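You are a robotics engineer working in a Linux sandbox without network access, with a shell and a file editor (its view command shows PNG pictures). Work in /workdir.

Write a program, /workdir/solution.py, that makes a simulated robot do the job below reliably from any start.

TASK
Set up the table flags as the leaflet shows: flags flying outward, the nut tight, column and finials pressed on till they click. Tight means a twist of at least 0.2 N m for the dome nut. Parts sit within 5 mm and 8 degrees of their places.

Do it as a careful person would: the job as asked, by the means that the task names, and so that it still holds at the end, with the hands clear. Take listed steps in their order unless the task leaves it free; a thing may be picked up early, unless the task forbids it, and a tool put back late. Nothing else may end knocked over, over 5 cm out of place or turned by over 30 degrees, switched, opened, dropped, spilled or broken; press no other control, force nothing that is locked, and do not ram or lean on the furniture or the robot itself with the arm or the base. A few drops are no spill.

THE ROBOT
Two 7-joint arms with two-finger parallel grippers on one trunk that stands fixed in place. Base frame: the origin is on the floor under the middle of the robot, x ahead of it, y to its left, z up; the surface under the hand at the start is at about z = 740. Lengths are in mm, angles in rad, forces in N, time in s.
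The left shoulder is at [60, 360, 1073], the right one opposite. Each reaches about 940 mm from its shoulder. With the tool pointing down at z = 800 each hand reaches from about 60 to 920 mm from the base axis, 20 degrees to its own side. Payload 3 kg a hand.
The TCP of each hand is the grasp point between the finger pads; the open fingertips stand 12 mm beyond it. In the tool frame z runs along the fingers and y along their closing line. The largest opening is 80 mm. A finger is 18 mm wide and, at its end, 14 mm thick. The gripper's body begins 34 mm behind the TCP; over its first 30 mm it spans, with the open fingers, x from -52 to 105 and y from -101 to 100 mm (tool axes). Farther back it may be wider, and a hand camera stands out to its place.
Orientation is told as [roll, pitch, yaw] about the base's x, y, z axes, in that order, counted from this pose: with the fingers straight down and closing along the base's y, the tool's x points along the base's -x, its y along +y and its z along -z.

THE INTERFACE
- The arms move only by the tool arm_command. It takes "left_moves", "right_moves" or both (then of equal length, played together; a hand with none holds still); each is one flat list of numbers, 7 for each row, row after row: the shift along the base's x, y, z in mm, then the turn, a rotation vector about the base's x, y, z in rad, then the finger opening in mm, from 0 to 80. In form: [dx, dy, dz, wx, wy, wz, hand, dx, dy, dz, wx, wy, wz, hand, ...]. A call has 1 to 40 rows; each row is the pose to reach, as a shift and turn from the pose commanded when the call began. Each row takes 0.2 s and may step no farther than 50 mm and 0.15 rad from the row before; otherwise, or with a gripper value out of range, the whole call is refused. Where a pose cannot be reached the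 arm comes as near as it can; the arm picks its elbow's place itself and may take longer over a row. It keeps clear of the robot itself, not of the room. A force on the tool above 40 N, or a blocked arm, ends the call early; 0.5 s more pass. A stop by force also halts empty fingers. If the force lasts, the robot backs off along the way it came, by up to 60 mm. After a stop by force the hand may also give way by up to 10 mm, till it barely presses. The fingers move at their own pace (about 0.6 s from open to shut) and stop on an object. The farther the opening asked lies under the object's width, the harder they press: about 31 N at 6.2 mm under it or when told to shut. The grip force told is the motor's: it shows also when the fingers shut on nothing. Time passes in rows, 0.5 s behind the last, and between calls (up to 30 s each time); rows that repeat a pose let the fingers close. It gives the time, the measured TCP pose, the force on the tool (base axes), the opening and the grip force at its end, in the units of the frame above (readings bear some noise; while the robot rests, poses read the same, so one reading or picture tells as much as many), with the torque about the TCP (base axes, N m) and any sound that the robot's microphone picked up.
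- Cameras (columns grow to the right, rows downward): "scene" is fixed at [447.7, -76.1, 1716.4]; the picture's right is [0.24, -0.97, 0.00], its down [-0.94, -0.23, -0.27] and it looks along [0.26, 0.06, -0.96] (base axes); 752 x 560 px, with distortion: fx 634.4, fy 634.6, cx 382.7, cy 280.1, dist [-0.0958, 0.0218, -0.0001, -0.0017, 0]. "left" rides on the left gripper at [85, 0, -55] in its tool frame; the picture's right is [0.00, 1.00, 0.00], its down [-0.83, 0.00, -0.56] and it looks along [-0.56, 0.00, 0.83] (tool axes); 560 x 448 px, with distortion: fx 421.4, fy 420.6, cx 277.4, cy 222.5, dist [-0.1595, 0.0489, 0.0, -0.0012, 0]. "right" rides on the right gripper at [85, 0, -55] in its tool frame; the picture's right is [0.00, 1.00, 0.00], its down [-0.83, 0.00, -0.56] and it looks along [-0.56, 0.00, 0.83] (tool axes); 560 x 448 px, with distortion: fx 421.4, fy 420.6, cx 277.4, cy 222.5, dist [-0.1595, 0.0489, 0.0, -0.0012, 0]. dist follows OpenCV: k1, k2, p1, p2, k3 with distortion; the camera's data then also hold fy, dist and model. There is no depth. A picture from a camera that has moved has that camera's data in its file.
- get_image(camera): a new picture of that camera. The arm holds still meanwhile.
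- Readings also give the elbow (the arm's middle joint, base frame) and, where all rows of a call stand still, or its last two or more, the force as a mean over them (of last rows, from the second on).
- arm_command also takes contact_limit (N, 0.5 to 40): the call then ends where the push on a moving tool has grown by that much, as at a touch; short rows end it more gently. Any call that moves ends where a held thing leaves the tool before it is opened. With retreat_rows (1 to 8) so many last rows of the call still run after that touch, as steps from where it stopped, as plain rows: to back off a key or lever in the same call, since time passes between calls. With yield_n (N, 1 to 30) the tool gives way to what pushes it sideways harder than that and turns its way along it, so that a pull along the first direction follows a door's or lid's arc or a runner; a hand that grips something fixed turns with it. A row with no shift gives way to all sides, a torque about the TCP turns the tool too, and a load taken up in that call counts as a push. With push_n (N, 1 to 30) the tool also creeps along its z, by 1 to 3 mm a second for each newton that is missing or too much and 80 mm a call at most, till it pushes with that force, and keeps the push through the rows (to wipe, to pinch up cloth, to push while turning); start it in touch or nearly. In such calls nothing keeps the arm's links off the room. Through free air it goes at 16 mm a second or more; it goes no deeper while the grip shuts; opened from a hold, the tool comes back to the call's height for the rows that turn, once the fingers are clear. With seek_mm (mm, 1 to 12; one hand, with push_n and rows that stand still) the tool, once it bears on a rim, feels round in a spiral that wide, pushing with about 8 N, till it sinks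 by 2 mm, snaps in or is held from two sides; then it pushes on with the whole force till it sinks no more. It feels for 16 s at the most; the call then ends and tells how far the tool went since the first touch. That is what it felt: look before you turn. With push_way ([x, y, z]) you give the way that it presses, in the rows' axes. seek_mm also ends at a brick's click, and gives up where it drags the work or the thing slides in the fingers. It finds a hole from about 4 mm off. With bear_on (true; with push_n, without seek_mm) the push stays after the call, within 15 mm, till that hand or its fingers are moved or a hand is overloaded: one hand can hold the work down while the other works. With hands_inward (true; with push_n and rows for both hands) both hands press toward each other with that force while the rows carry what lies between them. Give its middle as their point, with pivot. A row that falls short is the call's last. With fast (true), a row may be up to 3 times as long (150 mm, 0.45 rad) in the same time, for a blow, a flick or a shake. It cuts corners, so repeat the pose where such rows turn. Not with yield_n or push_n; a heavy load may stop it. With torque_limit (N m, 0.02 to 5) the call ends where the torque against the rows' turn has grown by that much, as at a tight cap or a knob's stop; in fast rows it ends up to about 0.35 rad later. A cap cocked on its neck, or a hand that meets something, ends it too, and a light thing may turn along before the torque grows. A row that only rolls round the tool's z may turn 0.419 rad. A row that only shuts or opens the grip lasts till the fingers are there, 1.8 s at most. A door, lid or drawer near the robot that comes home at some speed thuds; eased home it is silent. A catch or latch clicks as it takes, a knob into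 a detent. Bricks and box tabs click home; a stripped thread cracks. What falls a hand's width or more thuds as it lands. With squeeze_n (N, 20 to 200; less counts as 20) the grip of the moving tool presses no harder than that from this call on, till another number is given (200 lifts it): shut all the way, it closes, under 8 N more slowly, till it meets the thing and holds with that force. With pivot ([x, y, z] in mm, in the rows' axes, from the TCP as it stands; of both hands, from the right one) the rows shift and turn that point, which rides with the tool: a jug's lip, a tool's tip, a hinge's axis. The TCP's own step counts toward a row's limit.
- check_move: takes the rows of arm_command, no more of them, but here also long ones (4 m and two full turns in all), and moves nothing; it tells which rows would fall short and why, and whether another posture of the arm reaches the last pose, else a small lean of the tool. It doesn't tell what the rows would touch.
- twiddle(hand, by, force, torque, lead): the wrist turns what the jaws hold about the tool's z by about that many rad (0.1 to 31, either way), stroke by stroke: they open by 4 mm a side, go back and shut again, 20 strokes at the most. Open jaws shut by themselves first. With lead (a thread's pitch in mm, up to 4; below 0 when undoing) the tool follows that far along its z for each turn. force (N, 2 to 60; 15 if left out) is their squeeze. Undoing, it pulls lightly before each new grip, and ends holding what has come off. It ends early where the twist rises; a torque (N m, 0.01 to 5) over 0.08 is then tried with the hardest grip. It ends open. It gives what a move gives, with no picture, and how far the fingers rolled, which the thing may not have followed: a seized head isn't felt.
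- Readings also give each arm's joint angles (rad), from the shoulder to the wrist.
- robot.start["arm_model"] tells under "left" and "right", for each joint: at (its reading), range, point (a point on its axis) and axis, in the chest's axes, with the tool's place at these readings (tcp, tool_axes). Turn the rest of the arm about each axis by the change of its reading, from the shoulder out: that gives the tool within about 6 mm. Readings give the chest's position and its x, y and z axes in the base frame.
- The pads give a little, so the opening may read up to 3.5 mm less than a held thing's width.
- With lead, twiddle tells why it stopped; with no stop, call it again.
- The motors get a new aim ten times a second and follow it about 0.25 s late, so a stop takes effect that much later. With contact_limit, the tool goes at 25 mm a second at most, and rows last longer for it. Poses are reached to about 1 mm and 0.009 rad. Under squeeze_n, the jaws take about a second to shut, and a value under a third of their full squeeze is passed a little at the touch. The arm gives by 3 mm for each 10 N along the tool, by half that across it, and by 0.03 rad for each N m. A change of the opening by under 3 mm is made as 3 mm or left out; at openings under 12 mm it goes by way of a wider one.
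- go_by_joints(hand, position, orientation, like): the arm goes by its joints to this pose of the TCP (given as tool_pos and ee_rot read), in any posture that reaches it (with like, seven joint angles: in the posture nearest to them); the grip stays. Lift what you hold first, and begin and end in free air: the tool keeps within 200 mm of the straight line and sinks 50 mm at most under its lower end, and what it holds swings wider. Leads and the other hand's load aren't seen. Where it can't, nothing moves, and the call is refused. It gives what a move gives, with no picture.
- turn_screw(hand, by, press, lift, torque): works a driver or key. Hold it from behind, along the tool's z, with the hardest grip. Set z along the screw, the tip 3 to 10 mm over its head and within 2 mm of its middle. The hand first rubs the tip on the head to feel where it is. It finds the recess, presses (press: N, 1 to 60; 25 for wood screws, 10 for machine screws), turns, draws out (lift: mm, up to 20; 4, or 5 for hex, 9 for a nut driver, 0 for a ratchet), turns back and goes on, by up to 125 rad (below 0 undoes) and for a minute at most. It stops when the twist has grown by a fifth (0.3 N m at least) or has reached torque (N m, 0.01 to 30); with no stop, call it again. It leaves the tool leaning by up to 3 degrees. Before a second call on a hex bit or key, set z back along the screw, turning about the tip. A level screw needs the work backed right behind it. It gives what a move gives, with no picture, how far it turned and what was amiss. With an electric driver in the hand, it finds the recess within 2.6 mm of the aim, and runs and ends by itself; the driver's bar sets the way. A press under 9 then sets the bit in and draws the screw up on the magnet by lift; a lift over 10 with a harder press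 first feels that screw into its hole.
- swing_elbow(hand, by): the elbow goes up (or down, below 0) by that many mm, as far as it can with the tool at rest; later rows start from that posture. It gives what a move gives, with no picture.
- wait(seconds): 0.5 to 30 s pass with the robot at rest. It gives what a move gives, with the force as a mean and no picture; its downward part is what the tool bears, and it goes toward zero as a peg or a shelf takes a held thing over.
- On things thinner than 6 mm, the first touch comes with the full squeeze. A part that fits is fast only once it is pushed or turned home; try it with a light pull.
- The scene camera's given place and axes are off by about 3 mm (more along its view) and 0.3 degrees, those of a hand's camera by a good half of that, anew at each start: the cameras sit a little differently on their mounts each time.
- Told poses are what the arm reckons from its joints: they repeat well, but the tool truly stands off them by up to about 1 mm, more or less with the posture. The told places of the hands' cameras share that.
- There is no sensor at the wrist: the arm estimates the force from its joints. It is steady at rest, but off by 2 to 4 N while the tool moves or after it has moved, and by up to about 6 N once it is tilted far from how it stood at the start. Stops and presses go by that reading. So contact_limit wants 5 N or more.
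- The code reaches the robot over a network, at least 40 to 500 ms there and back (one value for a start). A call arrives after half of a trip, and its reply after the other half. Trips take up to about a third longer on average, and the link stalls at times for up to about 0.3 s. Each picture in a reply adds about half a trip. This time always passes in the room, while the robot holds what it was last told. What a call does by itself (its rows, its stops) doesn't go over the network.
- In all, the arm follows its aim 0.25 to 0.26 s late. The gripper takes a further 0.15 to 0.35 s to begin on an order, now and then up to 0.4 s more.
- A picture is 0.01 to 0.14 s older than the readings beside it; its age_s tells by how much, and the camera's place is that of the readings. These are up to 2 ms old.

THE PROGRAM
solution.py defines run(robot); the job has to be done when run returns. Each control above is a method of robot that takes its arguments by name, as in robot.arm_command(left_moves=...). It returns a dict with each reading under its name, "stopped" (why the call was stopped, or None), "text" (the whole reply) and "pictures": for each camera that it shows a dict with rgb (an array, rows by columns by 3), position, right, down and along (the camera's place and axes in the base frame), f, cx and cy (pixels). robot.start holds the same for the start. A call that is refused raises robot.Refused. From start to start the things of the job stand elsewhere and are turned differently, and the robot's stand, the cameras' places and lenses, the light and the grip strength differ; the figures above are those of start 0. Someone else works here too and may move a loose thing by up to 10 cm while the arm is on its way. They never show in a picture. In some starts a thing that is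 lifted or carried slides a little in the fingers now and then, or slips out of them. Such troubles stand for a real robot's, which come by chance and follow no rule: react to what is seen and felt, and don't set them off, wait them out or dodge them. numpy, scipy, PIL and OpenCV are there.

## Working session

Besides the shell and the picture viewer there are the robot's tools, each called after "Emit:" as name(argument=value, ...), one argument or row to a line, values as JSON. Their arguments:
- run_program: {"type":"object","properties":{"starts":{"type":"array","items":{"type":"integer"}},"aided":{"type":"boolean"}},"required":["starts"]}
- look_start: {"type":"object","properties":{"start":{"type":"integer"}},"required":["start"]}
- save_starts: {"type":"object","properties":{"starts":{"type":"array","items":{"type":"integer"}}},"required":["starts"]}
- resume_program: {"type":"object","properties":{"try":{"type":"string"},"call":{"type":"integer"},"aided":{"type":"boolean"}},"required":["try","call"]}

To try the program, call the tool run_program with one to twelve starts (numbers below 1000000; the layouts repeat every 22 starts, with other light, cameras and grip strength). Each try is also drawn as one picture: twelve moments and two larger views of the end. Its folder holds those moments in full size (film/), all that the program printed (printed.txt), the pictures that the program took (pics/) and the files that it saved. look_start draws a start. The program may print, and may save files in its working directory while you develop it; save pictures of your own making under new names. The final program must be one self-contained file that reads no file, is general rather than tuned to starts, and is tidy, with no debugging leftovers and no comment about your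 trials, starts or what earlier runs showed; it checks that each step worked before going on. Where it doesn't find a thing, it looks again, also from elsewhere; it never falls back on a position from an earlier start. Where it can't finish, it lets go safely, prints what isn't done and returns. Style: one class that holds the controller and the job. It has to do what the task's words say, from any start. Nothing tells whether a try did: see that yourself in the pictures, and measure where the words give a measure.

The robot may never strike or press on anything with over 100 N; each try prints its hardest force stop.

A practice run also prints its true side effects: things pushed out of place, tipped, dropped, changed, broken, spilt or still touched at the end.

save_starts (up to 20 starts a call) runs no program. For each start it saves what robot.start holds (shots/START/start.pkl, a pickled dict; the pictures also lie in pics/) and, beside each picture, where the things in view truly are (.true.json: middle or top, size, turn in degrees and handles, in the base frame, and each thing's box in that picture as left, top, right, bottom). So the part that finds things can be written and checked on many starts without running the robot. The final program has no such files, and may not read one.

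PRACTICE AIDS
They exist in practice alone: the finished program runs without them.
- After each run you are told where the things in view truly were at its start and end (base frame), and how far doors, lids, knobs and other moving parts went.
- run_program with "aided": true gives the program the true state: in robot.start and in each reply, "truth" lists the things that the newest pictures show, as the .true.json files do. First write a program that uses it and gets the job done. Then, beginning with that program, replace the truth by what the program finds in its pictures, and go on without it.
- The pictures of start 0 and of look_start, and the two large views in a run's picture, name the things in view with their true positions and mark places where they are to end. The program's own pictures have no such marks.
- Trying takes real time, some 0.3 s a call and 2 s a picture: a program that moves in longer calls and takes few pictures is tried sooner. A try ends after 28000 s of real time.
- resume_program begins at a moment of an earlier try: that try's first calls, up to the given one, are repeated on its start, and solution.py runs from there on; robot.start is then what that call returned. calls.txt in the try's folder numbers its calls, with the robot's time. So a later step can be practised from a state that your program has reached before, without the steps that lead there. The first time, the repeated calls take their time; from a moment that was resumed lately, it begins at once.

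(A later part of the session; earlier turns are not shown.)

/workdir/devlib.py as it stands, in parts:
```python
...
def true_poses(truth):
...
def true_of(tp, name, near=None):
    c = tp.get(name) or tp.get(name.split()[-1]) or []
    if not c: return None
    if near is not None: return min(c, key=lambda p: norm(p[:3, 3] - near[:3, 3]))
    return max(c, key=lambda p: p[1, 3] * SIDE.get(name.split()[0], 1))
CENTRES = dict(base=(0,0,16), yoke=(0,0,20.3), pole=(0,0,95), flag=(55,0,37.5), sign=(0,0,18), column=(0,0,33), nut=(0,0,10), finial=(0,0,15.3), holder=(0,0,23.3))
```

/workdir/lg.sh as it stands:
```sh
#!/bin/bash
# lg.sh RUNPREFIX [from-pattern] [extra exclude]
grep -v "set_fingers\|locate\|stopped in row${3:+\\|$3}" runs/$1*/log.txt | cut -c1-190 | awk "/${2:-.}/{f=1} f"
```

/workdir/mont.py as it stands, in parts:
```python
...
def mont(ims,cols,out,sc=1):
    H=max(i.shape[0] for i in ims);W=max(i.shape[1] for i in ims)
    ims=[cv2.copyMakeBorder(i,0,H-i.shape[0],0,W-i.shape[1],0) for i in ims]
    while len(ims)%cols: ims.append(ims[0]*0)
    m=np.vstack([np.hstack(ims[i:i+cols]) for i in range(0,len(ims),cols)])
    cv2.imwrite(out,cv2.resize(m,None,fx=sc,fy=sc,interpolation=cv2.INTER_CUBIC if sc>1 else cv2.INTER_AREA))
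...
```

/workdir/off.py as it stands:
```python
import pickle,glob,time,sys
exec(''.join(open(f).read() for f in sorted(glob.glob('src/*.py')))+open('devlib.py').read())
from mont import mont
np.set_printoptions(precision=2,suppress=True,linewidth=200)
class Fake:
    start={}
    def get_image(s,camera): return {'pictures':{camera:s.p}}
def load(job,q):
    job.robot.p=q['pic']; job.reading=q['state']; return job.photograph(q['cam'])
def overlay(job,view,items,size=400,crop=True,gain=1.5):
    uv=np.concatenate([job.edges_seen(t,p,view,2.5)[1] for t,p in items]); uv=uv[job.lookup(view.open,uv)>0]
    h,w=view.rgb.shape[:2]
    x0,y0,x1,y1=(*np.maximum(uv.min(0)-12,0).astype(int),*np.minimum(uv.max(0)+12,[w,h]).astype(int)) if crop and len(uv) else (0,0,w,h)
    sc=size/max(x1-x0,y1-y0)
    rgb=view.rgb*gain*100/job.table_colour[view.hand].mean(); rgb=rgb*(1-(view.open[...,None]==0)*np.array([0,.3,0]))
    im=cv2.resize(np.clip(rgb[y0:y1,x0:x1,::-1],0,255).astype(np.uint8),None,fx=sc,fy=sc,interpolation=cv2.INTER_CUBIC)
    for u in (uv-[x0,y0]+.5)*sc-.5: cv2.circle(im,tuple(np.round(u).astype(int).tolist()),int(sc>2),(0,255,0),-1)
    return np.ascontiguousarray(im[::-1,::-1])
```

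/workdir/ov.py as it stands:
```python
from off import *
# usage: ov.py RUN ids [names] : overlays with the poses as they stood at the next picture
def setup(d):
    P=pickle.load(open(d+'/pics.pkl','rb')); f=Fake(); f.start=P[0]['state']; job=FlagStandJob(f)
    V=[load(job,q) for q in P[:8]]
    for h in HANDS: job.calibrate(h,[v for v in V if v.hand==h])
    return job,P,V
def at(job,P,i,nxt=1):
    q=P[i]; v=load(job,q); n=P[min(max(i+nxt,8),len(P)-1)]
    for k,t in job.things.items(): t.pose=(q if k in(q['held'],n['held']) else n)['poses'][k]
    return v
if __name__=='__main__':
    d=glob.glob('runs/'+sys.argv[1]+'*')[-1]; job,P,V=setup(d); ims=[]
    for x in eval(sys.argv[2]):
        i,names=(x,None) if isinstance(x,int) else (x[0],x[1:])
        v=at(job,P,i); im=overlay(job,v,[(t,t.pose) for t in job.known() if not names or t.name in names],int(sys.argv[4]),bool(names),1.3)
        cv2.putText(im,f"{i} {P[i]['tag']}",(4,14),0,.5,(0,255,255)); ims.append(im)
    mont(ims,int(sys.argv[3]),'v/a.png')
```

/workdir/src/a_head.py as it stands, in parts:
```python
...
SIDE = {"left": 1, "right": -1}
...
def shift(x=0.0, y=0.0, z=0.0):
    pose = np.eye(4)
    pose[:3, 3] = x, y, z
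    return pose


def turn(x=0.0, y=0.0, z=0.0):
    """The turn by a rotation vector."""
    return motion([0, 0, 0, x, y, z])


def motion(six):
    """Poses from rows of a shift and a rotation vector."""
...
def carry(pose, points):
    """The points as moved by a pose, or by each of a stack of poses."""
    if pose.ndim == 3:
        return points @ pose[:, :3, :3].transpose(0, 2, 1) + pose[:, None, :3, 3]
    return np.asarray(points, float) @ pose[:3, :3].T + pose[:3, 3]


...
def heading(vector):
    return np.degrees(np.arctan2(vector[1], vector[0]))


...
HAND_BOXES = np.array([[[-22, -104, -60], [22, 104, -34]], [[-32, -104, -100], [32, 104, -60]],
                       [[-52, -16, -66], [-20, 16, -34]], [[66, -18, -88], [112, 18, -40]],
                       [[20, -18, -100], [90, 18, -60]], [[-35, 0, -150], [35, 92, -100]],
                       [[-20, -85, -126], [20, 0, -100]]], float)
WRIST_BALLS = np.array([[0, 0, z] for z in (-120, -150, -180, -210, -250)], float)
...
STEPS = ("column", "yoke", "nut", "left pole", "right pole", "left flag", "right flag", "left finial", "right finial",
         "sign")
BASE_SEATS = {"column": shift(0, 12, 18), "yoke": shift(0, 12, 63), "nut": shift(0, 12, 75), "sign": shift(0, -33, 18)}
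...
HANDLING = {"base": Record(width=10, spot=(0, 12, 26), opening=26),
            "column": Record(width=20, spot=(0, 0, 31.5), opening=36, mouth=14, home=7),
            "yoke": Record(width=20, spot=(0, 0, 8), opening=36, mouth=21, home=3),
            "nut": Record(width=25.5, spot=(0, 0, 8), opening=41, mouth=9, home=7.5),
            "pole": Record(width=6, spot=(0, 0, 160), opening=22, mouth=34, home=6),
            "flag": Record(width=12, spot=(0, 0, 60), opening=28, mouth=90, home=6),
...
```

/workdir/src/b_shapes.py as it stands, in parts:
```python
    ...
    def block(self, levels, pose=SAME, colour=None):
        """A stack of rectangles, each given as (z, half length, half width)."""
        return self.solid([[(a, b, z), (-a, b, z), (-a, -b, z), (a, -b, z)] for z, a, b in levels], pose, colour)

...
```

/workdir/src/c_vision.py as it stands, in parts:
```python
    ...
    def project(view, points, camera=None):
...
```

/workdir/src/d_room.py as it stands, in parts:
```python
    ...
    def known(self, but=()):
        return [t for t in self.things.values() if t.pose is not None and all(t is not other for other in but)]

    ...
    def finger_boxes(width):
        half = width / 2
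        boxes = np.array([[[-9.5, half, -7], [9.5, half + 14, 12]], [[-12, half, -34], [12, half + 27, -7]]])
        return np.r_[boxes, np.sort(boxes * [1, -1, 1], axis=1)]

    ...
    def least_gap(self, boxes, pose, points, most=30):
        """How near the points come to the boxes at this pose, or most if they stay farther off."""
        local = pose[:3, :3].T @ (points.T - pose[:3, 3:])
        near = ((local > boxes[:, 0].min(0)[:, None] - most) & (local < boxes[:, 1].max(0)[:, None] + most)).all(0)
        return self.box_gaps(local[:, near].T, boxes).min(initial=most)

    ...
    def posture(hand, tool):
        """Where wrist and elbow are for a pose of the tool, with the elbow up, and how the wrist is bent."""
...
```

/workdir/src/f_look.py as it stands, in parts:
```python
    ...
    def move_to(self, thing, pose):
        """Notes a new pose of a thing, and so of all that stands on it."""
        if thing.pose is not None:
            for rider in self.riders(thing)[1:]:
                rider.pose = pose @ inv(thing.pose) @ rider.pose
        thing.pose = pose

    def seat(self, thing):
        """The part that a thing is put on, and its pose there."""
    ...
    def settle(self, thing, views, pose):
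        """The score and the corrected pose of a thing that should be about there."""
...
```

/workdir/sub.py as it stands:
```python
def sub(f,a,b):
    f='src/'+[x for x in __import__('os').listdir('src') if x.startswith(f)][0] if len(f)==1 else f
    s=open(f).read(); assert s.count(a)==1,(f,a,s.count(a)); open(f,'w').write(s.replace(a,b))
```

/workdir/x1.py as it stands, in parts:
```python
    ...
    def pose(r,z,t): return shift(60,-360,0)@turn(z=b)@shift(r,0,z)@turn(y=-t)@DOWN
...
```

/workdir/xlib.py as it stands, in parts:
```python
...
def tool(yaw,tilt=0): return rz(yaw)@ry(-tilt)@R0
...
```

```bash
cd /workdir && ./lg.sh 024_start12 "install.left finial" | head -34; grep -h "refresh(base" runs/024*/log.txt | sed 's/.*refresh(base, //' | paste - - -
```

```text
[345 p49 t652] install(left finial)
[345 p49 t652] pick(left finial, plan(left,10.2,tilt 0))
    [350 p50 t666] refresh(left finial, [rec]) -> True  left finial s=0.61 err [-0.5 -0.4  0.3] -0.2
    [350 p50 t666] feel(left, [642.5  14.6 775. ]/-170, 10, 4) -> False  [-0.1, 1.1, 1.3] -0.05 28.6 0.1 [642.7  14.8 775. ]
    [352 p51 t668] refresh(left finial, [rec,rec]) -> True  left finial s=0.63 err [-0.3 -0.3  0.3] 0.0
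    [352 p51 t668] feel(left, [642.7  14.7 755. ]/-169, 10, 4) -> True  [0.2, 1.2, 2.2] 0.04 28.4 0.0 [643.   14.3 769.8]
[354 p51 t672] survey()
[354 p51 t672] sweep()
[377 p59 t728] install(left finial)
[377 p59 t728] pick(left finial, plan(left,11.4,tilt 10))
    [382 p60 t760] refresh(left finial, [rec]) -> True  left finial s=0.68 err [-0.5  0.1  0.3] -0.3
    [382 p60 t760] feel(left, [638.3  16.5 774.7]/162, 10, 4) -> False  [0.2, 2.1, 1.3] 0.05 28.6 0.1 [638.7  16.7 775.2]
    [384 p61 t762] refresh(left finial, [rec,rec]) -> True  left finial s=0.63 err [-0.5  0.2  0.3] -0.3
    [384 p61 t762] feel(left, [641.6  15.6 755. ]/161, 10, 4) -> False  [0.7, 2.2, 2.6] -0.06 28.6 0.0 [641.2  15.4 754.7]
    [386 p61 t766] feel(left, [641.3  15.6 766.7]/160, 20, 3) -> False  [0.3, 1.5, -0.1] 0.0 12.3 44.3 [641.8  15.2 767.1]
[387 p61 t767] insert(left, left finial, [0. 0. 0.]/-150)
    [394 p63 t780] refit_grip(left, left finial, [rec,rec]) -> False  left finial s=0.39 err [ 0.1 -0.9 -0.6] -0.4 [-0.9, 0.1, 1.1] 0.05 12.3 43.7 [ 746.9   27.6 1017.4]
    [394 p63 t780] refresh(left pole, [rec,rec]) -> False  left pole s=0.10 err [ 7.6  0.2 -0.9] -0.2
Traceback (most recent call last):
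  File "solution.py", line 1385, in run
    try: job.run()
         ~~~~~~~^^
  File "solution.py", line 1296, in run
    if self.look_ahead() and step():
                             ~~~~^^
  File "solution.py", line 1372, in g
    t = time.process_time(); r = f(self, *a, **k); t = time.process_time() - t
                                 ~^^^^^^^^^^^^^^^
  File "solution.py", line 1272, in install
    seat = self.insert(hand, thing, thing.spin)
  File "solution.py", line 1372, in g
    t = time.process_time(); r = f(self, *a, **k); t = time.process_time() - t
                                 ~^^^^^^^^^^^^^^^
  File "solution.py", line 1220, in insert
[rec]) -> True  base s=0.43 err [ 0.7  0.1 -0. ] -0.0	[rec,rec]) -> True  base s=0.38 err [ 0.5  0.  -0. ] -0.0	[rec]) -> True  base s=0.40 err [ 0.3 -0.4 -0. ] 0.2
[rec,rec]) -> True  base s=0.50 err [ 0.5 -0.6 -0. ] -0.0	[rec,rec]) -> True  base s=0.47 err [ 0.5 -0.5 -0. ] -0.3	[rec,rec]) -> True  base s=0.55 err [ 0.4 -0.2 -0. ] -0.3
[rec,rec]) -> True  base s=0.47 err [ 0.   0.5 -0. ] -0.4	[rec]) -> True  base s=0.54 err [-0.  -1.1 -0. ] 0.8	[rec,rec]) -> True  base s=0.53 err [-0.1 -1.1 -0. ] 0.8
[rec]) -> True  base s=0.49 err [ 0.8  0.5 -0. ] 0.2	[rec,rec]) -> True  base s=0.42 err [ 0.1 -1.3 -0. ] 0.1	[rec,rec]) -> True  base s=0.41 err [ 0.6 -1.4 -0. ] -0.1
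[rec,rec]) -> True  base s=0.51 err [ 0.7 -1.4 -0. ] -0.1	[rec]) -> True  base s=0.53 err [-0.1 -0.9 -0. ] 0.1	[rec,rec]) -> True  base s=0.47 err [ 0.1 -0.9 -0. ] 0.3
[rec]) -> True  base s=0.47 err [ 0.4 -1.1 -0. ] 0.1	[rec,rec]) -> True  base s=0.48 err [ 0.1 -0.6 -0. ] 0.3	[rec,rec]) -> True  base s=0.50 err [ 0.6 -0.8 -0. ] 0.0
[rec,rec]) -> True  base s=0.61 err [ 0.6 -1.4 -0. ] -0.1	[rec,rec]) -> True  base s=0.46 err [ 0.5  0.2 -0. ] -0.1	[rec]) -> True  base s=0.59 err [-1.1 -1.2 -0. ] -0.2
[rec,rec]) -> True  base s=0.57 err [-1.  -1.2 -0. ] -0.2	[rec]) -> True  base s=0.65 err [-1.3 -1.2 -0. ] -0.1	[rec,rec]) -> True  base s=0.39 err [-2.2 -0.7 -0. ] 0.1
[rec,rec]) -> True  base s=0.51 err [-0.4 -1.  -0. ] 0.1	[rec,rec]) -> True  base s=0.61 err [-0.3 -1.  -0. ] -0.1	[rec,rec]) -> True  base s=0.39 err [-0.5  2.  -0. ] 2.9
[rec,rec]) -> True  base s=0.41 err [ 0.8  1.8 -0. ] 1.1	[rec]) -> True  base s=0.37 err [ 0.1  1.3 -0. ] 0.1	[rec,rec]) -> True  base s=0.34 err [ 0.   1.4 -0. ] 0.1
[rec]) -> True  base s=0.34 err [-2.   2.2  0. ] 0.1	[rec,rec]) -> True  base s=0.49 err [-0.2  0.8 -0. ] -0.0	[rec,rec]) -> True  base s=0.48 err [ 0.2  0.6 -0. ] 0.2
[rec,rec]) -> True  base s=0.52 err [ 0.2  0.9 -0. ] 0.2	[rec]) -> True  base s=0.57 err [ 1.2  1.3 -0. ] 0.7	[rec,rec]) -> True  base s=0.56 err [ 1.3  1.2 -0. ] 0.7
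[rec]) -> True  base s=0.63 err [ 2.2  1.1 -0. ] -0.1	[rec,rec]) -> True  base s=0.46 err [ 1.9  1.  -0. ] -0.1	[rec,rec]) -> True  base s=0.47 err [ 2.1  0.8 -0. ] 0.1
[rec,rec]) -> True  base s=0.59 err [ 2.3  0.6 -0. ] -0.0	[rec,rec]) -> True  base s=0.45 err [ 2.2  0.7 -0. ] -0.3	[rec]) -> True  base s=0.52 err [-0.3 -0.6 -0. ] 0.6
[rec,rec]) -> True  base s=0.48 err [-0.2 -0.7 -0. ] 0.7	[rec]) -> True  base s=0.50 err [-0.1 -0.6 -0. ] 0.5	[rec,rec]) -> True  base s=0.50 err [-0.4 -0.6 -0. ] 0.2
[rec,rec]) -> True  base s=0.51 err [ 0.3 -1.  -0. ] -0.0	[rec,rec]) -> True  base s=0.53 err [-0.5 -0.1 -0. ] 0.2	[rec,rec]) -> True  base s=0.49 err [-0.5  0.1 -0. ] -0.2
[rec]) -> True  base s=0.56 err [-0.5 -0.7 -0. ] 0.2	[rec,rec]) -> True  base s=0.54 err [-0.5 -0.6 -0. ] 0.3	[rec]) -> True  base s=0.65 err [-0.3 -0.1 -0. ] -0.2
[rec,rec]) -> True  base s=0.43 err [-0.8 -0.3 -0. ] -0.1	[rec,rec]) -> True  base s=0.49 err [-0.8 -1.  -0. ] 0.0	[rec,rec]) -> True  base s=0.54 err [ 0.3 -0.3 -0. ] 0.0
[rec,rec]) -> True  base s=0.47 err [ 0.1  1.4 -0. ] 0.4	[rec]) -> True  base s=0.48 err [-2.2  0.4 -0. ] -0.3	[rec,rec]) -> True  base s=0.46 err [-2.4  0.4 -0. ] -0.4
[rec]) -> True  base s=0.56 err [-0.7 -0.  -0. ] -0.4	[rec,rec]) -> True  base s=0.40 err [-2.9  0.  -0. ] 0.2	[rec,rec]) -> True  base s=0.41 err [-1.   0.5 -0. ] -0.1
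[rec,rec]) -> True  base s=0.53 err [-0.7 -0.8 -0. ] -0.2	[rec,rec]) -> True  base s=0.40 err [ 0.2  3.3 -0. ] -0.5	[rec,rec]) -> True  base s=0.41 err [ 0.2  3.  -0. ] -0.5
[rec]) -> True  base s=0.53 err [-0.7 -1.8 -0. ] 0.9	[rec,rec]) -> True  base s=0.47 err [-0.6 -1.8 -0. ] 0.9	[rec]) -> True  base s=0.52 err [-0.8 -1.9 -0. ] 0.7
[rec,rec]) -> True  base s=0.49 err [-0.7 -1.9 -0. ] 0.5	[rec,rec]) -> True  base s=0.39 err [-0.3 -1.3 -0. ] 0.0	
```

```bash
cd /workdir && export OMP_NUM_THREADS=1 OPENBLAS_NUM_THREADS=1; ./lg.sh 024_start17 "put_down.right, base" "feel\|refit\|roll(right, -\|pick(\|insert(\|let_go" | cut -c1-150 | head -64; cat > near.py <<'E'
from ov import *
def parts(job,hand,tool,width,pts):
    body = np.sort(HAND_BOXES * [1, SIDE[hand], 1], axis=1); arm=job.posture(hand,tool)
    fo = arm.wrist + np.linspace(0, 0.5, 5)[:, None] * (arm.elbow - arm.wrist)
    d={f'box{i}':job.least_gap(body[i:i+1],tool,pts,60) for i in range(len(body))}; d['fing']=job.least_gap(job.finger_boxes(width),tool,pts,60)
    d['wrist']=cdist(pts,carry(tool,WRIST_BALLS)).min()-51; d['fore']=cdist(pts,fo).min()-62; d['fore2']=cdist(pts,fo+75*arm.inward).min()-60
    return {k:round(v) for k,v in d.items() if v<45}
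if __name__=='__main__':
    job,P,V=setup('runs/024_start12'); v=at(job,P,50,0); tool=v.tool.copy(); tool[2,3]=766
    print(tool)
    for t in job.known():
        r=parts(job,'left',tool,29,carry(t.pose,t.points))
        if r: print(t.name,r, carry(inv(tool)@t.pose,t.boxes.reshape(-1,3)).round() if t.kind in('pole','flag') else '')
    print(P[50]['state']['left_elbow'],job.posture('left',tool).elbow,[ (k,x) for k,x in P[50]['state'].items() if 'left_joint' in k])
E
python3 near.py
```

```text
[30 p10 t116] put_down(right, base, [690.  -88.5 740. ]/-75, 804.00)
    [35 p11 t132] refresh(base, [rec]) -> True  base s=0.65 err [-1.3 -1.2 -0. ] -0.1
[35 p11 t132] place_base()
[35 p11 t132] install(column)
    [40 p12 t150] refresh(column, [rec]) -> True  column s=0.49 err [-0.3 -0.8  0. ] -0.4
    [42 p13 t154] refresh(column, [rec,rec]) -> True  column s=0.42 err [-0.2 -0.6  0. ] -0.1
    [51 p15 t172] refresh(base, [rec,rec]) -> True  base s=0.39 err [-2.2 -0.7 -0. ] 0.1
    [45 p13 t161] line_up(right, column, [0. 0. 0.]/90) -> [701.4 -85.6 758. ]/15  [1.5, 0.6, 0.2] -0.07 19.6 24.3 [692.4 -54.4 822.2]
    [51 p15 t172] lower(right, column, [701.4 -85.6 758. ]/15) -> 1.74  [2.7, 1.7, 2.2] -0.11 19.6 23.9 [700.8 -86.2 796.1]
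   ! 65 ['heard: snap']
    [57 p15 t186] press(right, column, [701.4 -85.6 758. ]/15, 30) -> True  [-0.9, -1.6, 20.3] -0.06 19.6 24.1 [701.  -85.9 794.6]
    [69 p16 t202] refresh(column, [rec]) -> True  column s=0.37 err [-0.2 -0.  -0. ] 0.0
[69 p16 t202] install(yoke)
    [73 p17 t217] refresh(yoke, [rec]) -> True  yoke s=0.78 err [-1.4 -1.2  0.3] 0.4
    [75 p18 t220] refresh(yoke, [rec,rec]) -> True  yoke s=0.76 err [-1.6 -1.1  0.3] 0.3
    [84 p20 t239] refresh(base, [rec,rec]) -> True  base s=0.51 err [-0.4 -1.  -0. ] 0.1
    [78 p18 t227] line_up(right, yoke, [-0.  0.  0.]/180) -> [702.1 -85.9 803. ]/105  [2.1, 0.6, -0.9] -0.16 19.6 24.0 [669.  -94.7 850.9]
    [84 p20 t239] lower(right, yoke, [702.1 -85.9 803. ]/105) -> 0.96  [-0.2, 0.2, 3.4] -0.12 19.6 24.2 [702.3 -86.  816.1]
    [93 p21 t259] refresh(yoke, [rec]) -> True  yoke s=0.74 err [-0.8 -0.6 -0.7] 0.1
[93 p21 t259] install(nut)
    [97 p22 t273] refresh(nut, [rec]) -> True  nut s=0.27 err [-1.  -1.3  0. ] 0.1
    [99 p23 t276] refresh(nut, [rec,rec]) -> True  nut s=0.28 err [-1.  -1.2  0. ] 0.4
    [109 p25 t300] refresh(base, [rec,rec]) -> True  base s=0.61 err [-0.3 -1.  -0. ] -0.1
    [102 p23 t283] line_up(right, nut, [-0. -0.  0.]/180) -> [702.3 -85.9 815. ]/105  [-0.2, -0.2, 1.0] -0.11 25.4 24.2 [669.5 -94.4 850.6]
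    [109 p25 t300] lower(right, nut, [702.3 -85.9 815. ]/105) -> 6.18  [1.1, 0.2, 2.2] -0.03 25.4 24.3 [701.9 -85.5 833.6]
[115 p25 t312] screw_on(right)
    [115 p25 t312] roll(right, 174.81, 22, 0.49) -> [175.56,False]  [4.5, -2.2, 0.1] -0.07 25.4 24.1 [701.8 -85.9 833.1]
    [120 p25 t323] roll(right, 276.00, 22, 0.77) -> [276.29,False]  [0.7, 1.5, 0.9] -0.09 24.8 23.6 [702.  -86.  832.5]
    [125 p25 t336] roll(right, 276.00, 22, 0.77) -> [276.12,False]  [5.0, 0.0, -0.7] -0.11 24.7 24.3 [701.9 -87.2 831.8]
    [130 p25 t350] roll(right, 276.00, 22, 0.77) -> [276.12,False]  [1.1, 0.7, 1.2] -0.12 24.8 24.0 [701.7 -86.3 830.9]
    [135 p25 t362] roll(right, 276.00, 22, 0.77) -> [276.64,False]  [-3.0, -0.1, 3.0] -0.03 25.2 24.2 [701.3 -85.3 830. ]
    [140 p25 t375] roll(right, 276.00, 22, 0.77) -> [276.35,False]  [-0.1, -1.8, -0.6] -0.03 25.4 24.1 [701.8 -85.4 829.6]
    [145 p25 t388] roll(right, 276.00, 22, 0.77) -> [276.41,False]  [-0.9, -0.8, 2.5] -0.19 25.0 23.7 [701.7 -85.6 829. ]
    [150 p25 t400] roll(right, 256.53, 22, 0.71) -> [256.87,False]  [0.8, 4.6, 0.5] -0.06 24.7 23.7 [702.9 -84.6 828.4]
    [155 p25 t413] roll(right, 60, 3, 0.17) -> [60.11,False]  [5.7, 5.3, 1.9] -0.12 25.4 24.2 [701.7 -84.7 827.7]
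    [156 p25 t419] roll(right, 60, 3, 0.17) -> [45.89,True]  [1.0, 1.4, 1.5] -0.29 24.7 24.3 [701.7 -86.  827.5]
    [161 p25 t432] roll(right, 60, 3, 0.17) -> [27.04,True]  [1.7, -0.1, -0.2] -0.15 24.8 23.9 [701.8 -85.9 827.5]
    [166 p25 t442] roll(right, 60, 3, 0.17) -> [22.69,True]  [-0.3, 0.4, 1.2] -0.29 24.8 24.0 [702.4 -86.9 827.7]
    [170 p26 t450] refresh(nut, [rec]) -> True  nut s=0.31 err [-1. -1. -0.] 0.3
[170 p26 t450] install(left pole)
    [174 p27 t465] refresh(left pole, [rec]) -> True  left pole s=0.49 err [-0.8  0.1 -0. ] 0.3
    [176 p28 t468] refresh(left pole, [rec,rec]) -> True  left pole s=0.48 err [-0.9  0.3 -0. ] 0.3
    [185 p30 t487] refresh(yoke, [rec,rec]) -> True  yoke s=0.74 err [-0.5 -0.1 -0.7] 0.1
    [179 p28 t477] line_up(left, left pole, [0. 0. 0.]/-105) -> [695.7 -43.  808.6]/-5  [-0.3, -0.9, -0.3] 0.2 5.6 24.4 [ 678.9   34.1 1010.9]
    [185 p30 t487] lower(left, left pole, [695.7 -43.  808.6]/-5) -> -0.18  [0.4, -0.8, 1.2] -0.02 5.6 24.2 [688.8  -9.3 971.2]
    [194 p31 t505] refresh(left pole, [rec]) -> True  left pole s=0.54 err [-0.9  0.4 -0.7] 0.1
[194 p31 t505] set_aside(left finial)
    [201 p32 t528] refresh(left finial, [rec]) -> True  left finial s=0.76 err [-0.1 -0.3  0.3] 0.1
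    [203 p33 t532] refresh(left finial, [rec,rec]) -> True  left finial s=0.71 err [ 0.1 -0.2  0.3] 0.1
[206 p33 t539] put_down(left, left finial, [550. 210. 740.]/-15)
    [214 p34 t568] refresh(left finial, [rec]) -> True  left finial s=0.66 err [-0.7  0.3  0.3] -0.2
[214 p34 t568] install(right pole)
    [218 p35 t580] refresh(right pole, [rec]) -> True  right pole s=0.45 err [-0.7 -1.6 -0. ] -0.2
    [220 p36 t583] refresh(right pole, [rec,rec]) -> True  right pole s=0.48 err [-0.7 -1.5 -0. ] -0.2
    [228 p38 t600] refresh(yoke, [rec,rec]) -> True  yoke s=0.78 err [-1.8 -1.6 -0.7] 0.3
    [223 p36 t592] line_up(right, right pole, [0. 0. 0.]/75) -> [ 710.1 -132.7  808.6]/-4  [1.6, 0.4, 0.0] -0.16 5.6 24.6 [ 720.4 -141.6 1024.2]
    [228 p38 t600] lower(right, right pole, [ 710.1 -132.7  808.6]/-4) -> -0.52  [0.8, 0.0, 3.8] -0.21 5.6 23.8 [ 715.1 -166.9  970.3]
    [238 p39 t619] refresh(right pole, [rec]) -> True  right pole s=0.51 err [-1.2 -1.9 -0.6] 0.3
[238 p39 t619] install(left flag)
    [242 p40 t631] refresh(left flag, [rec]) -> True  left flag s=0.62 err [-0.1 -0.1 -1.3] 0.0
    [244 p41 t634] refresh(left flag, [rec,rec]) -> True  left flag s=0.61 err [-0.  -0.7 -2.4] 0.1
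    [252 p43 t654] refresh(left pole, [rec,rec]) -> True  left pole s=0.43 err [-1.   0.6 -1.1] 0.3
    [247 p41 t644] line_up(left, left flag, [ 0. -0. -0.]/0) -> [691.8 -21.3 905.8]/105  [0.2, -0.6, 0.0] -0.02 11.7 24.2 [ 716.3   21.8 1071. ]
    [252 p43 t654] lower(left, left flag, [691.8 -21.3 905.8]/105) -> 0.62  [0.8, 0.2, 4.0] -0.03 11.7 24.4 [689.3  -7.7 970.8]
[[ -0.98  -0.17   0.   643.  ]
 [ -0.17   0.98  -0.    14.88]
 [ -0.    -0.    -1.   766.  ]
 [  0.     0.     0.     1.  ]]
base {'box0': 32, 'fing': 5} 
column {'box0': 28, 'box1': 28} 
yoke {'box0': 29, 'box1': 23, 'box2': 41, 'box6': 43, 'wrist': 42} 
nut {'box0': 27, 'box1': 18} 
left finial {'box0': 29, 'box2': 35, 'fing': 8} 
left pole {'box0': 37, 'box1': 28, 'box6': 37, 'wrist': 17} [[ -65.  -72.  -43.]
 [ -61.  -28. -215.]
 [ -66.  -33. -216.]
 [ -62.  -26. -227.]
 [ -69.  -57. -129.]
 [ -57.  -41. -138.]]
left flag {'box1': 24, 'box5': 18, 'box6': 38, 'wrist': 7} [[ -70.  -54. -141.]
 [ -57.  -26. -212.]
 [ -64.  -43. -138.]
 [ -53.   81. -186.]]
[350.0, 299.0, 1210.0] [ 308.39  213.13 1225.97] [('left_joint angles', [0.061, 0.915, 0.543, 1.632, -0.623, 0.77, 1.063])]
```

View /workdir/runs/024_start12/film.png

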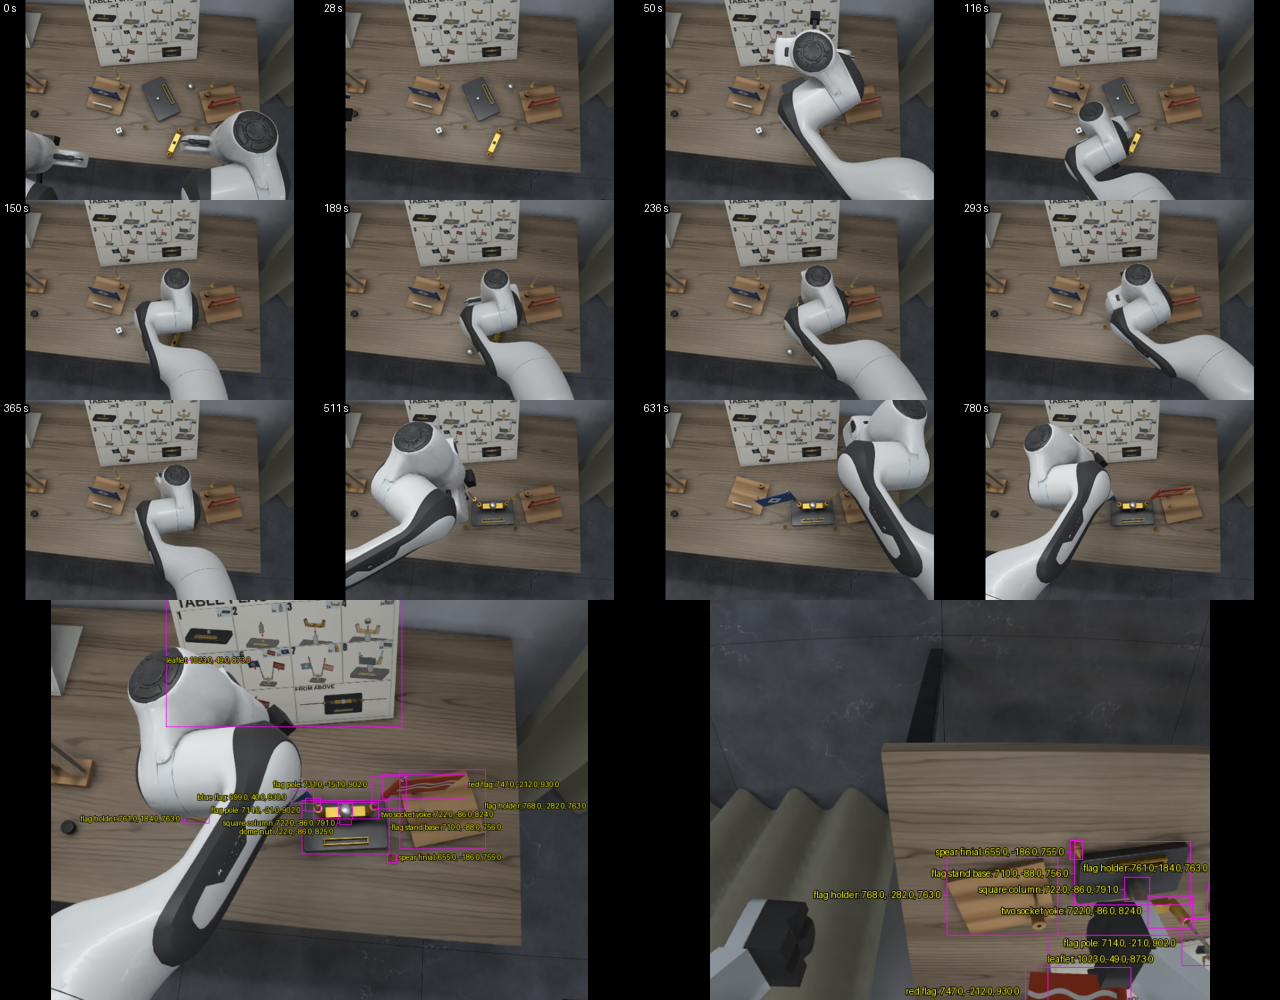

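```bash
cd /workdir && export OMP_NUM_THREADS=1 OPENBLAS_NUM_THREADS=1; ./lg.sh 024_start17 "install.sign" "feel\|press" | cut -c1-150 | head -12;  python3 ov.py 024_start5 "[(64,'base','sign','yoke','column'),(65,'base','sign','yoke','column')]" 2 900
```

```text
[345 p59 t857] install(sign)
[345 p59 t857] pick(sign, plan(left,4.9,tilt 0))
    [350 p60 t872] refresh(sign, [rec]) -> True  sign s=0.71 err [-0.6  0.5 -0. ] -0.5
    [352 p61 t874] refresh(sign, [rec,rec]) -> True  sign s=0.69 err [-0.5  0.5 -0. ] -0.5
[355 p61 t882] insert(left, sign, [-0. -0.  0.]/-0)
    [362 p63 t900] refit_grip(left, sign, [rec,rec]) -> False  sign s=0.77 err [-0.2  0.3  0.2] -0.1 [1.4, -0.5, -2.0] -0.15 5.2 24.0 [658.4 -96.8 824
    [362 p63 t900] refresh(base, [rec,rec]) -> True  base s=0.39 err [-0.5  2.  -0. ] 2.9
    [355 p61 t882] line_up(left, sign, [-0. -0.  0.]/-0) -> [659.4 -94.4 758. ]/-77  [1.4, -0.5, -2.0] -0.15 5.2 24.0 [658.4 -96.8 824.2]
    [362 p63 t900] lower(left, sign, [659.4 -94.4 758. ]/-77) -> 10.16  [0.6, -0.3, 0.6] -0.09 5.2 23.8 [659.3 -94.7 809.2]
    [373 p63 t917] lower(left, sign, [659.6 -95.7 758. ]/-77) -> 9.85  [1.9, 0.5, 1.8] -0.1 5.2 24.3 [660.8 -95.5 808.9]
    [385 p63 t936] lower(left, sign, [659.1 -93.1 758. ]/-77) -> 9.86  [1.2, 0.0, 0.7] 0.07 5.2 24.0 [659.3 -92.8 808.9]
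    [396 p63 t953] lower(left, sign, [660.6 -94.1 758. ]/-77) -> 9.85  [0.5, -0.3, 0.4] -0.11 5.2 23.7 [660.7 -93.7 808.9]
```

View /workdir/v/a.png

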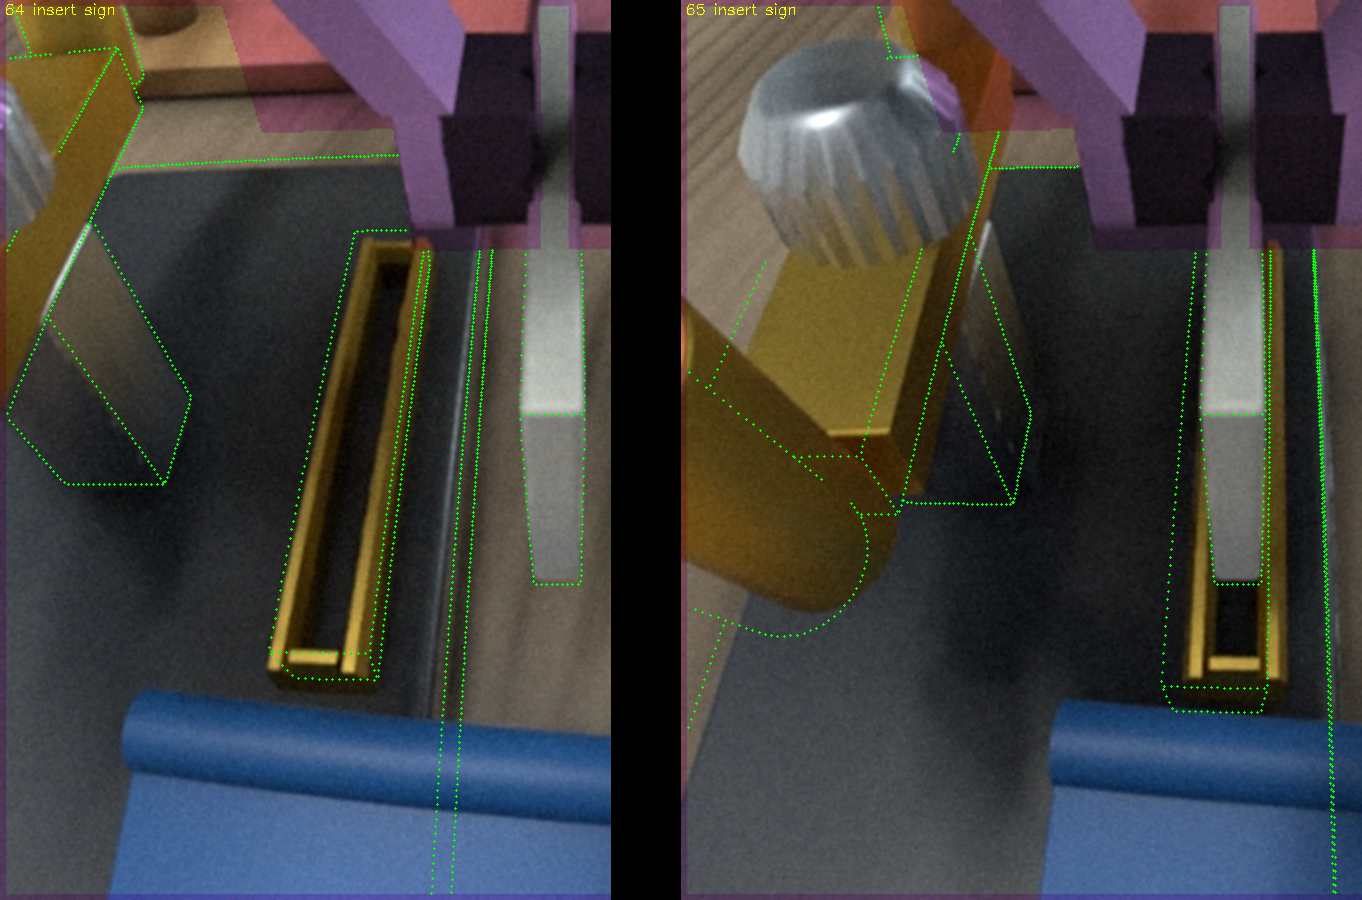

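```bash
cd /workdir && export OMP_NUM_THREADS=1 OPENBLAS_NUM_THREADS=1; for f in runs/024*/log.txt; do awk '/\] insert\(/{if(n>1)printf "%s:%d ",k,n; k=$5 $6; n=0} /lower\(/{n++} END{if(n>1)printf "%s:%d",k,n; print ""}' $f; done | tr '\n' '|'; echo; cat > t15.py <<'E'
from ov import *
# rectified picture of the slot at lip height from several close views
ims=[]
for d in ['runs/024_start3','runs/024_start11','runs/024_start20','runs/024_start21']:
    job,P,V=setup(d)
    for tag in ('insert column','insert sign'):
        for i in [i for i,q in enumerate(P) if q['tag']==tag][:2]:
            v=at(job,P,i,2); B=job.things['base'].pose@BASE_SEATS['sign']
            G=np.stack(np.meshgrid(np.arange(-50,50,.125),np.arange(-11,11,.125),[10.5],indexing='xy'),-1)[:,:,0]
            px=job.project(v,carry(B,G)); im=cv2.remap(v.rgb*150/v.rgb.mean()*.6,px.astype(np.float32),None,cv2.INTER_CUBIC)
            im=np.ascontiguousarray(np.clip(im,0,255).astype(np.uint8)[...,::-1]); e=carry(inv(B),v.pose[:3,3])
            for x in (-44,-42,-40,40,42,44):
                for y in (-7,-5,-3,3,5,7): cv2.circle(im,(int((x+50)*8),int((y+11)*8)),1,(0,0,255),-1)
            cv2.putText(im,f'{d[-2:]} {i} eye {e.round()}',(200,14),0,.45,(0,255,255)); ims.append(im)
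mont(ims[:12],2,'v/a.png')
E
python3 t15.py
```

```text
|leftflag,:4 ||sign,[-0.:10|leftflag,:10|leftflag,:3 sign,[0.:5|rightflag,:2 ||column,[:2 yoke,[0.:3 rightflag,:2 sign,[0.:10||||
```

View /workdir/v/a.png

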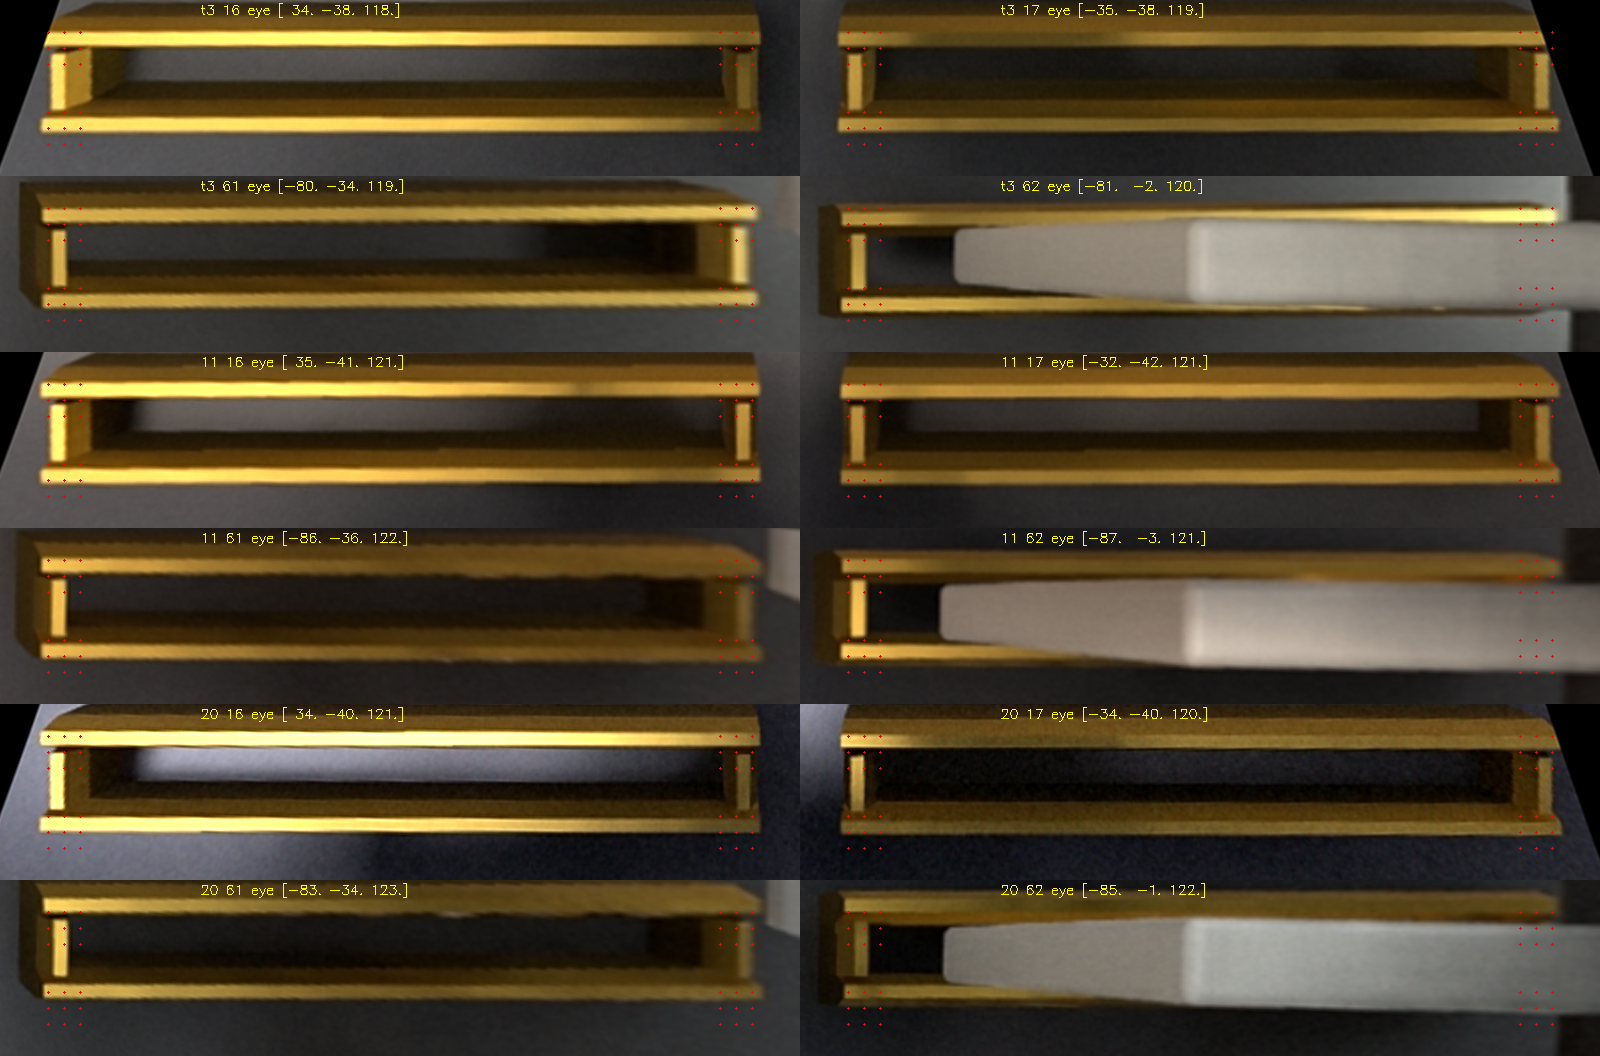

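```bash
cd /workdir && export OMP_NUM_THREADS=1 OPENBLAS_NUM_THREADS=1; cat > bench.py <<'E'
from ov import *
from multiprocessing import Pool
# line-up benchmark: support fit from perturbed starts; error relative to the held thing's own error
def one(d):
    job,P,V=setup(d); out=[]; rng=np.random.default_rng(0); seen=set()
    for i,q in enumerate(P[:-1]):
        if q['tag'].startswith('insert') and P[i+1]['tag']==q['tag'] and q['tag'] not in seen:
            seen.add(q['tag']); vs=[at(job,P,i,0),at(job,P,i+1,0)]; t=job.things[q['held']]
            if KINDS and t.kind not in KINDS: continue
            for n in STEPS: job.things[n].on=job.seat(job.things[n])[0] if STEPS.index(n)<STEPS.index(t.name) else None
            sup=job.seat(t)[0]; tp=true_poses(q['truth']+P[i+1]['truth']); T=true_of(tp,sup.name,sup.pose); c=np.array(CENTRES[sup.kind]); p0=sup.pose.copy(); R=[]
            if sup.kind!='pole':
                p0=shift(*T[:2,3],p0[2,3])@turn(z=heading(p0[:,0])+(heading(T[:,0])-heading(p0[:,0])+90)%180-90)
                if sup.kind=='base':
                    sup.pose=p0
                    for n in STEPS[:STEPS.index(t.name)]: job.things[n].pose=job.seat(job.things[n])[1]
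            for k in range(5):
                m=rng.uniform(-1,1,6)*([0,0,0,2,2,0] if sup.kind=='pole' else [3,3,0,0,0,2]); job.move_to(sup,p0@motion(m))
                s,p=job.settle(sup,vs,sup.pose); job.move_to(sup,p); mouth=carry(job.seat(t)[1],[0,0,HANDLING[t.kind].mouth])
                R.append([s,*mouth[:2],*(carry(p,c)-carry(T,c))[:2],0 if sup.kind=='pole' else (heading(p[:,0])-heading(T[:,0])+90)%180-90])
            R=np.array(R); out.append((t.kind,d[5:],i,np.median(R[:,0]),norm(np.ptp(R[:,1:3],axis=0)),np.median(R[:,3:],0)))
    return out
KINDS=sys.argv[2:]
if __name__=='__main__':
    cv2.setNumThreads(1); A=sum(Pool(2).map(one,sorted(glob.glob('runs/'+sys.argv[1]+'*'))),[])
    for k in sorted({a[0] for a in A}): print(k,' '.join(f"[{a[1][9:]}:{a[2]} s{a[3]:.2f} ~{a[4]:.1f} {a[5][0]:.1f},{a[5][1]:.1f},{a[5][2]:.1f}]" for a in A if a[0]==k))
E
python3 bench.py 024 column yoke nut sign
cat > e2.py <<'E'
from sub import sub
sub('a',"shift(0, -33, 18)","shift(0, -34, 18)")
sub('b','''BASE_SEATS["column"]),
                     block([(0, 44.4, 6.4), (10.5, 44.2, 7.3)], BASE_SEATS["sign"], "gold")],''','''BASE_SEATS["column"])]
                    + [block([(0, 44.9, 1.9), (7, 44.9, 1.9), (10.5, 44.9, 0.9)], BASE_SEATS["sign"] @ shift(y=y), "gold")
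                       for y in (-5.4, 5.4)]
                    + [block([(0, 1.9, 3.5), (7, 1.9, 3.5), (10.5, 0.9, 3.5)], BASE_SEATS["sign"] @ shift(x))
                       for x in (-42.8, 42.8)],''')
E
python3 e2.py; echo; python3 bench.py 024 column yoke nut sign
```

```text
column [11:16 s0.50 ~0.1 0.5,-0.7,0.1] [12:16 s0.42 ~1.9 0.1,-1.3,0.1] [14:28 s0.48 ~0.2 0.0,-0.6,0.3] [17:13 s0.39 ~0.1 -2.2,-0.7,0.1] [18:16 s0.49 ~0.0 -0.2,0.8,-0.0] [20:16 s0.46 ~0.1 1.8,0.9,0.1] [21:19 s0.49 ~0.1 -0.4,-0.7,0.3] [3:16 s0.43 ~0.0 -0.8,-0.3,-0.1] [5:16 s0.40 ~1.0 -2.7,-0.6,0.2] [7:26 s0.49 ~0.1 -0.7,-1.9,0.5]
nut [11:26 s0.53 ~0.1 0.5,-0.7,-0.3] [12:26 s0.49 ~1.1 0.8,-1.4,-0.2] [14:48 s0.58 ~0.1 0.8,-1.5,0.1] [17:23 s0.59 ~1.2 -0.3,-0.8,-0.0] [18:26 s0.50 ~0.0 0.3,0.6,0.2] [20:26 s0.58 ~0.0 2.3,1.0,-0.0] [21:29 s0.52 ~0.0 -0.1,-0.0,0.1] [3:26 s0.51 ~0.4 0.4,0.0,-0.0] [5:26 s0.51 ~0.1 -0.8,-0.2,-0.5]
sign [11:61 s0.46 ~1.7 1.7,0.2,-0.7] [14:83 s0.44 ~0.1 0.7,0.4,0.1] [17:61 s0.39 ~0.3 -0.3,0.7,0.2] [20:61 s0.45 ~0.3 2.2,0.7,-0.4] [21:64 s0.48 ~0.2 -0.5,0.0,-0.4] [3:61 s0.48 ~0.2 0.1,0.5,0.1] [5:64 s0.39 ~1.6 0.2,2.9,-0.7]
yoke [11:21 s0.47 ~0.0 0.7,-0.7,-0.1] [12:21 s0.42 ~0.1 0.8,-1.2,-0.1] [14:43 s0.50 ~0.1 0.7,-0.8,0.0] [17:18 s0.51 ~0.6 -0.5,-0.8,0.1] [18:21 s0.48 ~0.0 0.1,0.7,0.3] [20:21 s0.48 ~0.2 2.2,0.9,0.0] [21:24 s0.51 ~0.3 0.5,-0.8,-0.2] [3:21 s0.48 ~0.2 -0.5,-0.7,-0.0] [5:21 s0.41 ~0.2 -0.5,0.7,0.2] [7:31 s0.39 ~0.0 -0.3,-1.1,0.0]

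column [11:16 s0.66 ~0.0 0.6,-0.6,-0.0] [12:16 s0.58 ~0.1 0.1,-1.1,0.1] [14:28 s0.63 ~0.0 0.2,-0.6,0.2] [17:13 s0.52 ~0.3 -2.1,-0.7,-0.3] [18:16 s0.59 ~0.0 -0.1,0.9,-0.1] [20:16 s0.61 ~0.0 1.8,1.0,0.1] [21:19 s0.65 ~0.0 -0.4,-0.6,0.2] [3:16 s0.59 ~0.0 -0.7,-0.3,-0.1] [5:16 s0.49 ~0.3 -1.0,0.2,-0.0] [7:26 s0.65 ~0.0 -0.6,-1.8,0.3]
nut [11:26 s0.64 ~0.0 0.6,-0.7,-0.2] [12:26 s0.61 ~0.1 0.8,-1.0,-0.1] [14:48 s0.70 ~0.1 0.8,-1.3,0.1] [17:23 s0.70 ~0.2 -0.4,-0.9,-0.0] [18:26 s0.64 ~0.0 0.2,0.6,0.2] [20:26 s0.69 ~0.0 2.4,1.0,-0.0] [21:29 s0.64 ~0.0 -0.2,-0.1,0.1] [3:26 s0.66 ~0.0 0.4,0.1,-0.0] [5:26 s0.64 ~0.0 -0.6,-0.1,-0.3]
sign [11:61 s0.59 ~0.0 0.2,0.2,-0.1] [14:83 s0.59 ~0.0 0.7,0.5,0.2] [17:61 s0.55 ~0.1 -0.4,0.7,0.3] [20:61 s0.58 ~0.1 1.0,0.1,-0.0] [21:64 s0.63 ~0.0 -0.5,0.0,-0.4] [3:61 s0.65 ~0.0 0.1,0.7,0.0] [5:64 s0.50 ~0.3 -0.8,1.4,0.4]
yoke [11:21 s0.49 ~0.0 0.7,-0.6,-0.2] [12:21 s0.54 ~0.0 0.9,-1.3,-0.1] [14:43 s0.53 ~0.1 0.7,-0.7,0.0] [17:18 s0.62 ~0.1 -0.5,-1.0,0.0] [18:21 s0.59 ~0.0 0.1,0.7,0.3] [20:21 s0.58 ~0.1 2.3,0.9,-0.0] [21:24 s0.58 ~0.2 0.6,-1.5,-0.2] [3:21 s0.60 ~0.0 -0.3,-0.6,-0.2] [5:21 s0.45 ~0.7 -0.6,1.4,0.2] [7:31 s0.42 ~0.0 -0.3,-1.3,0.0]
```

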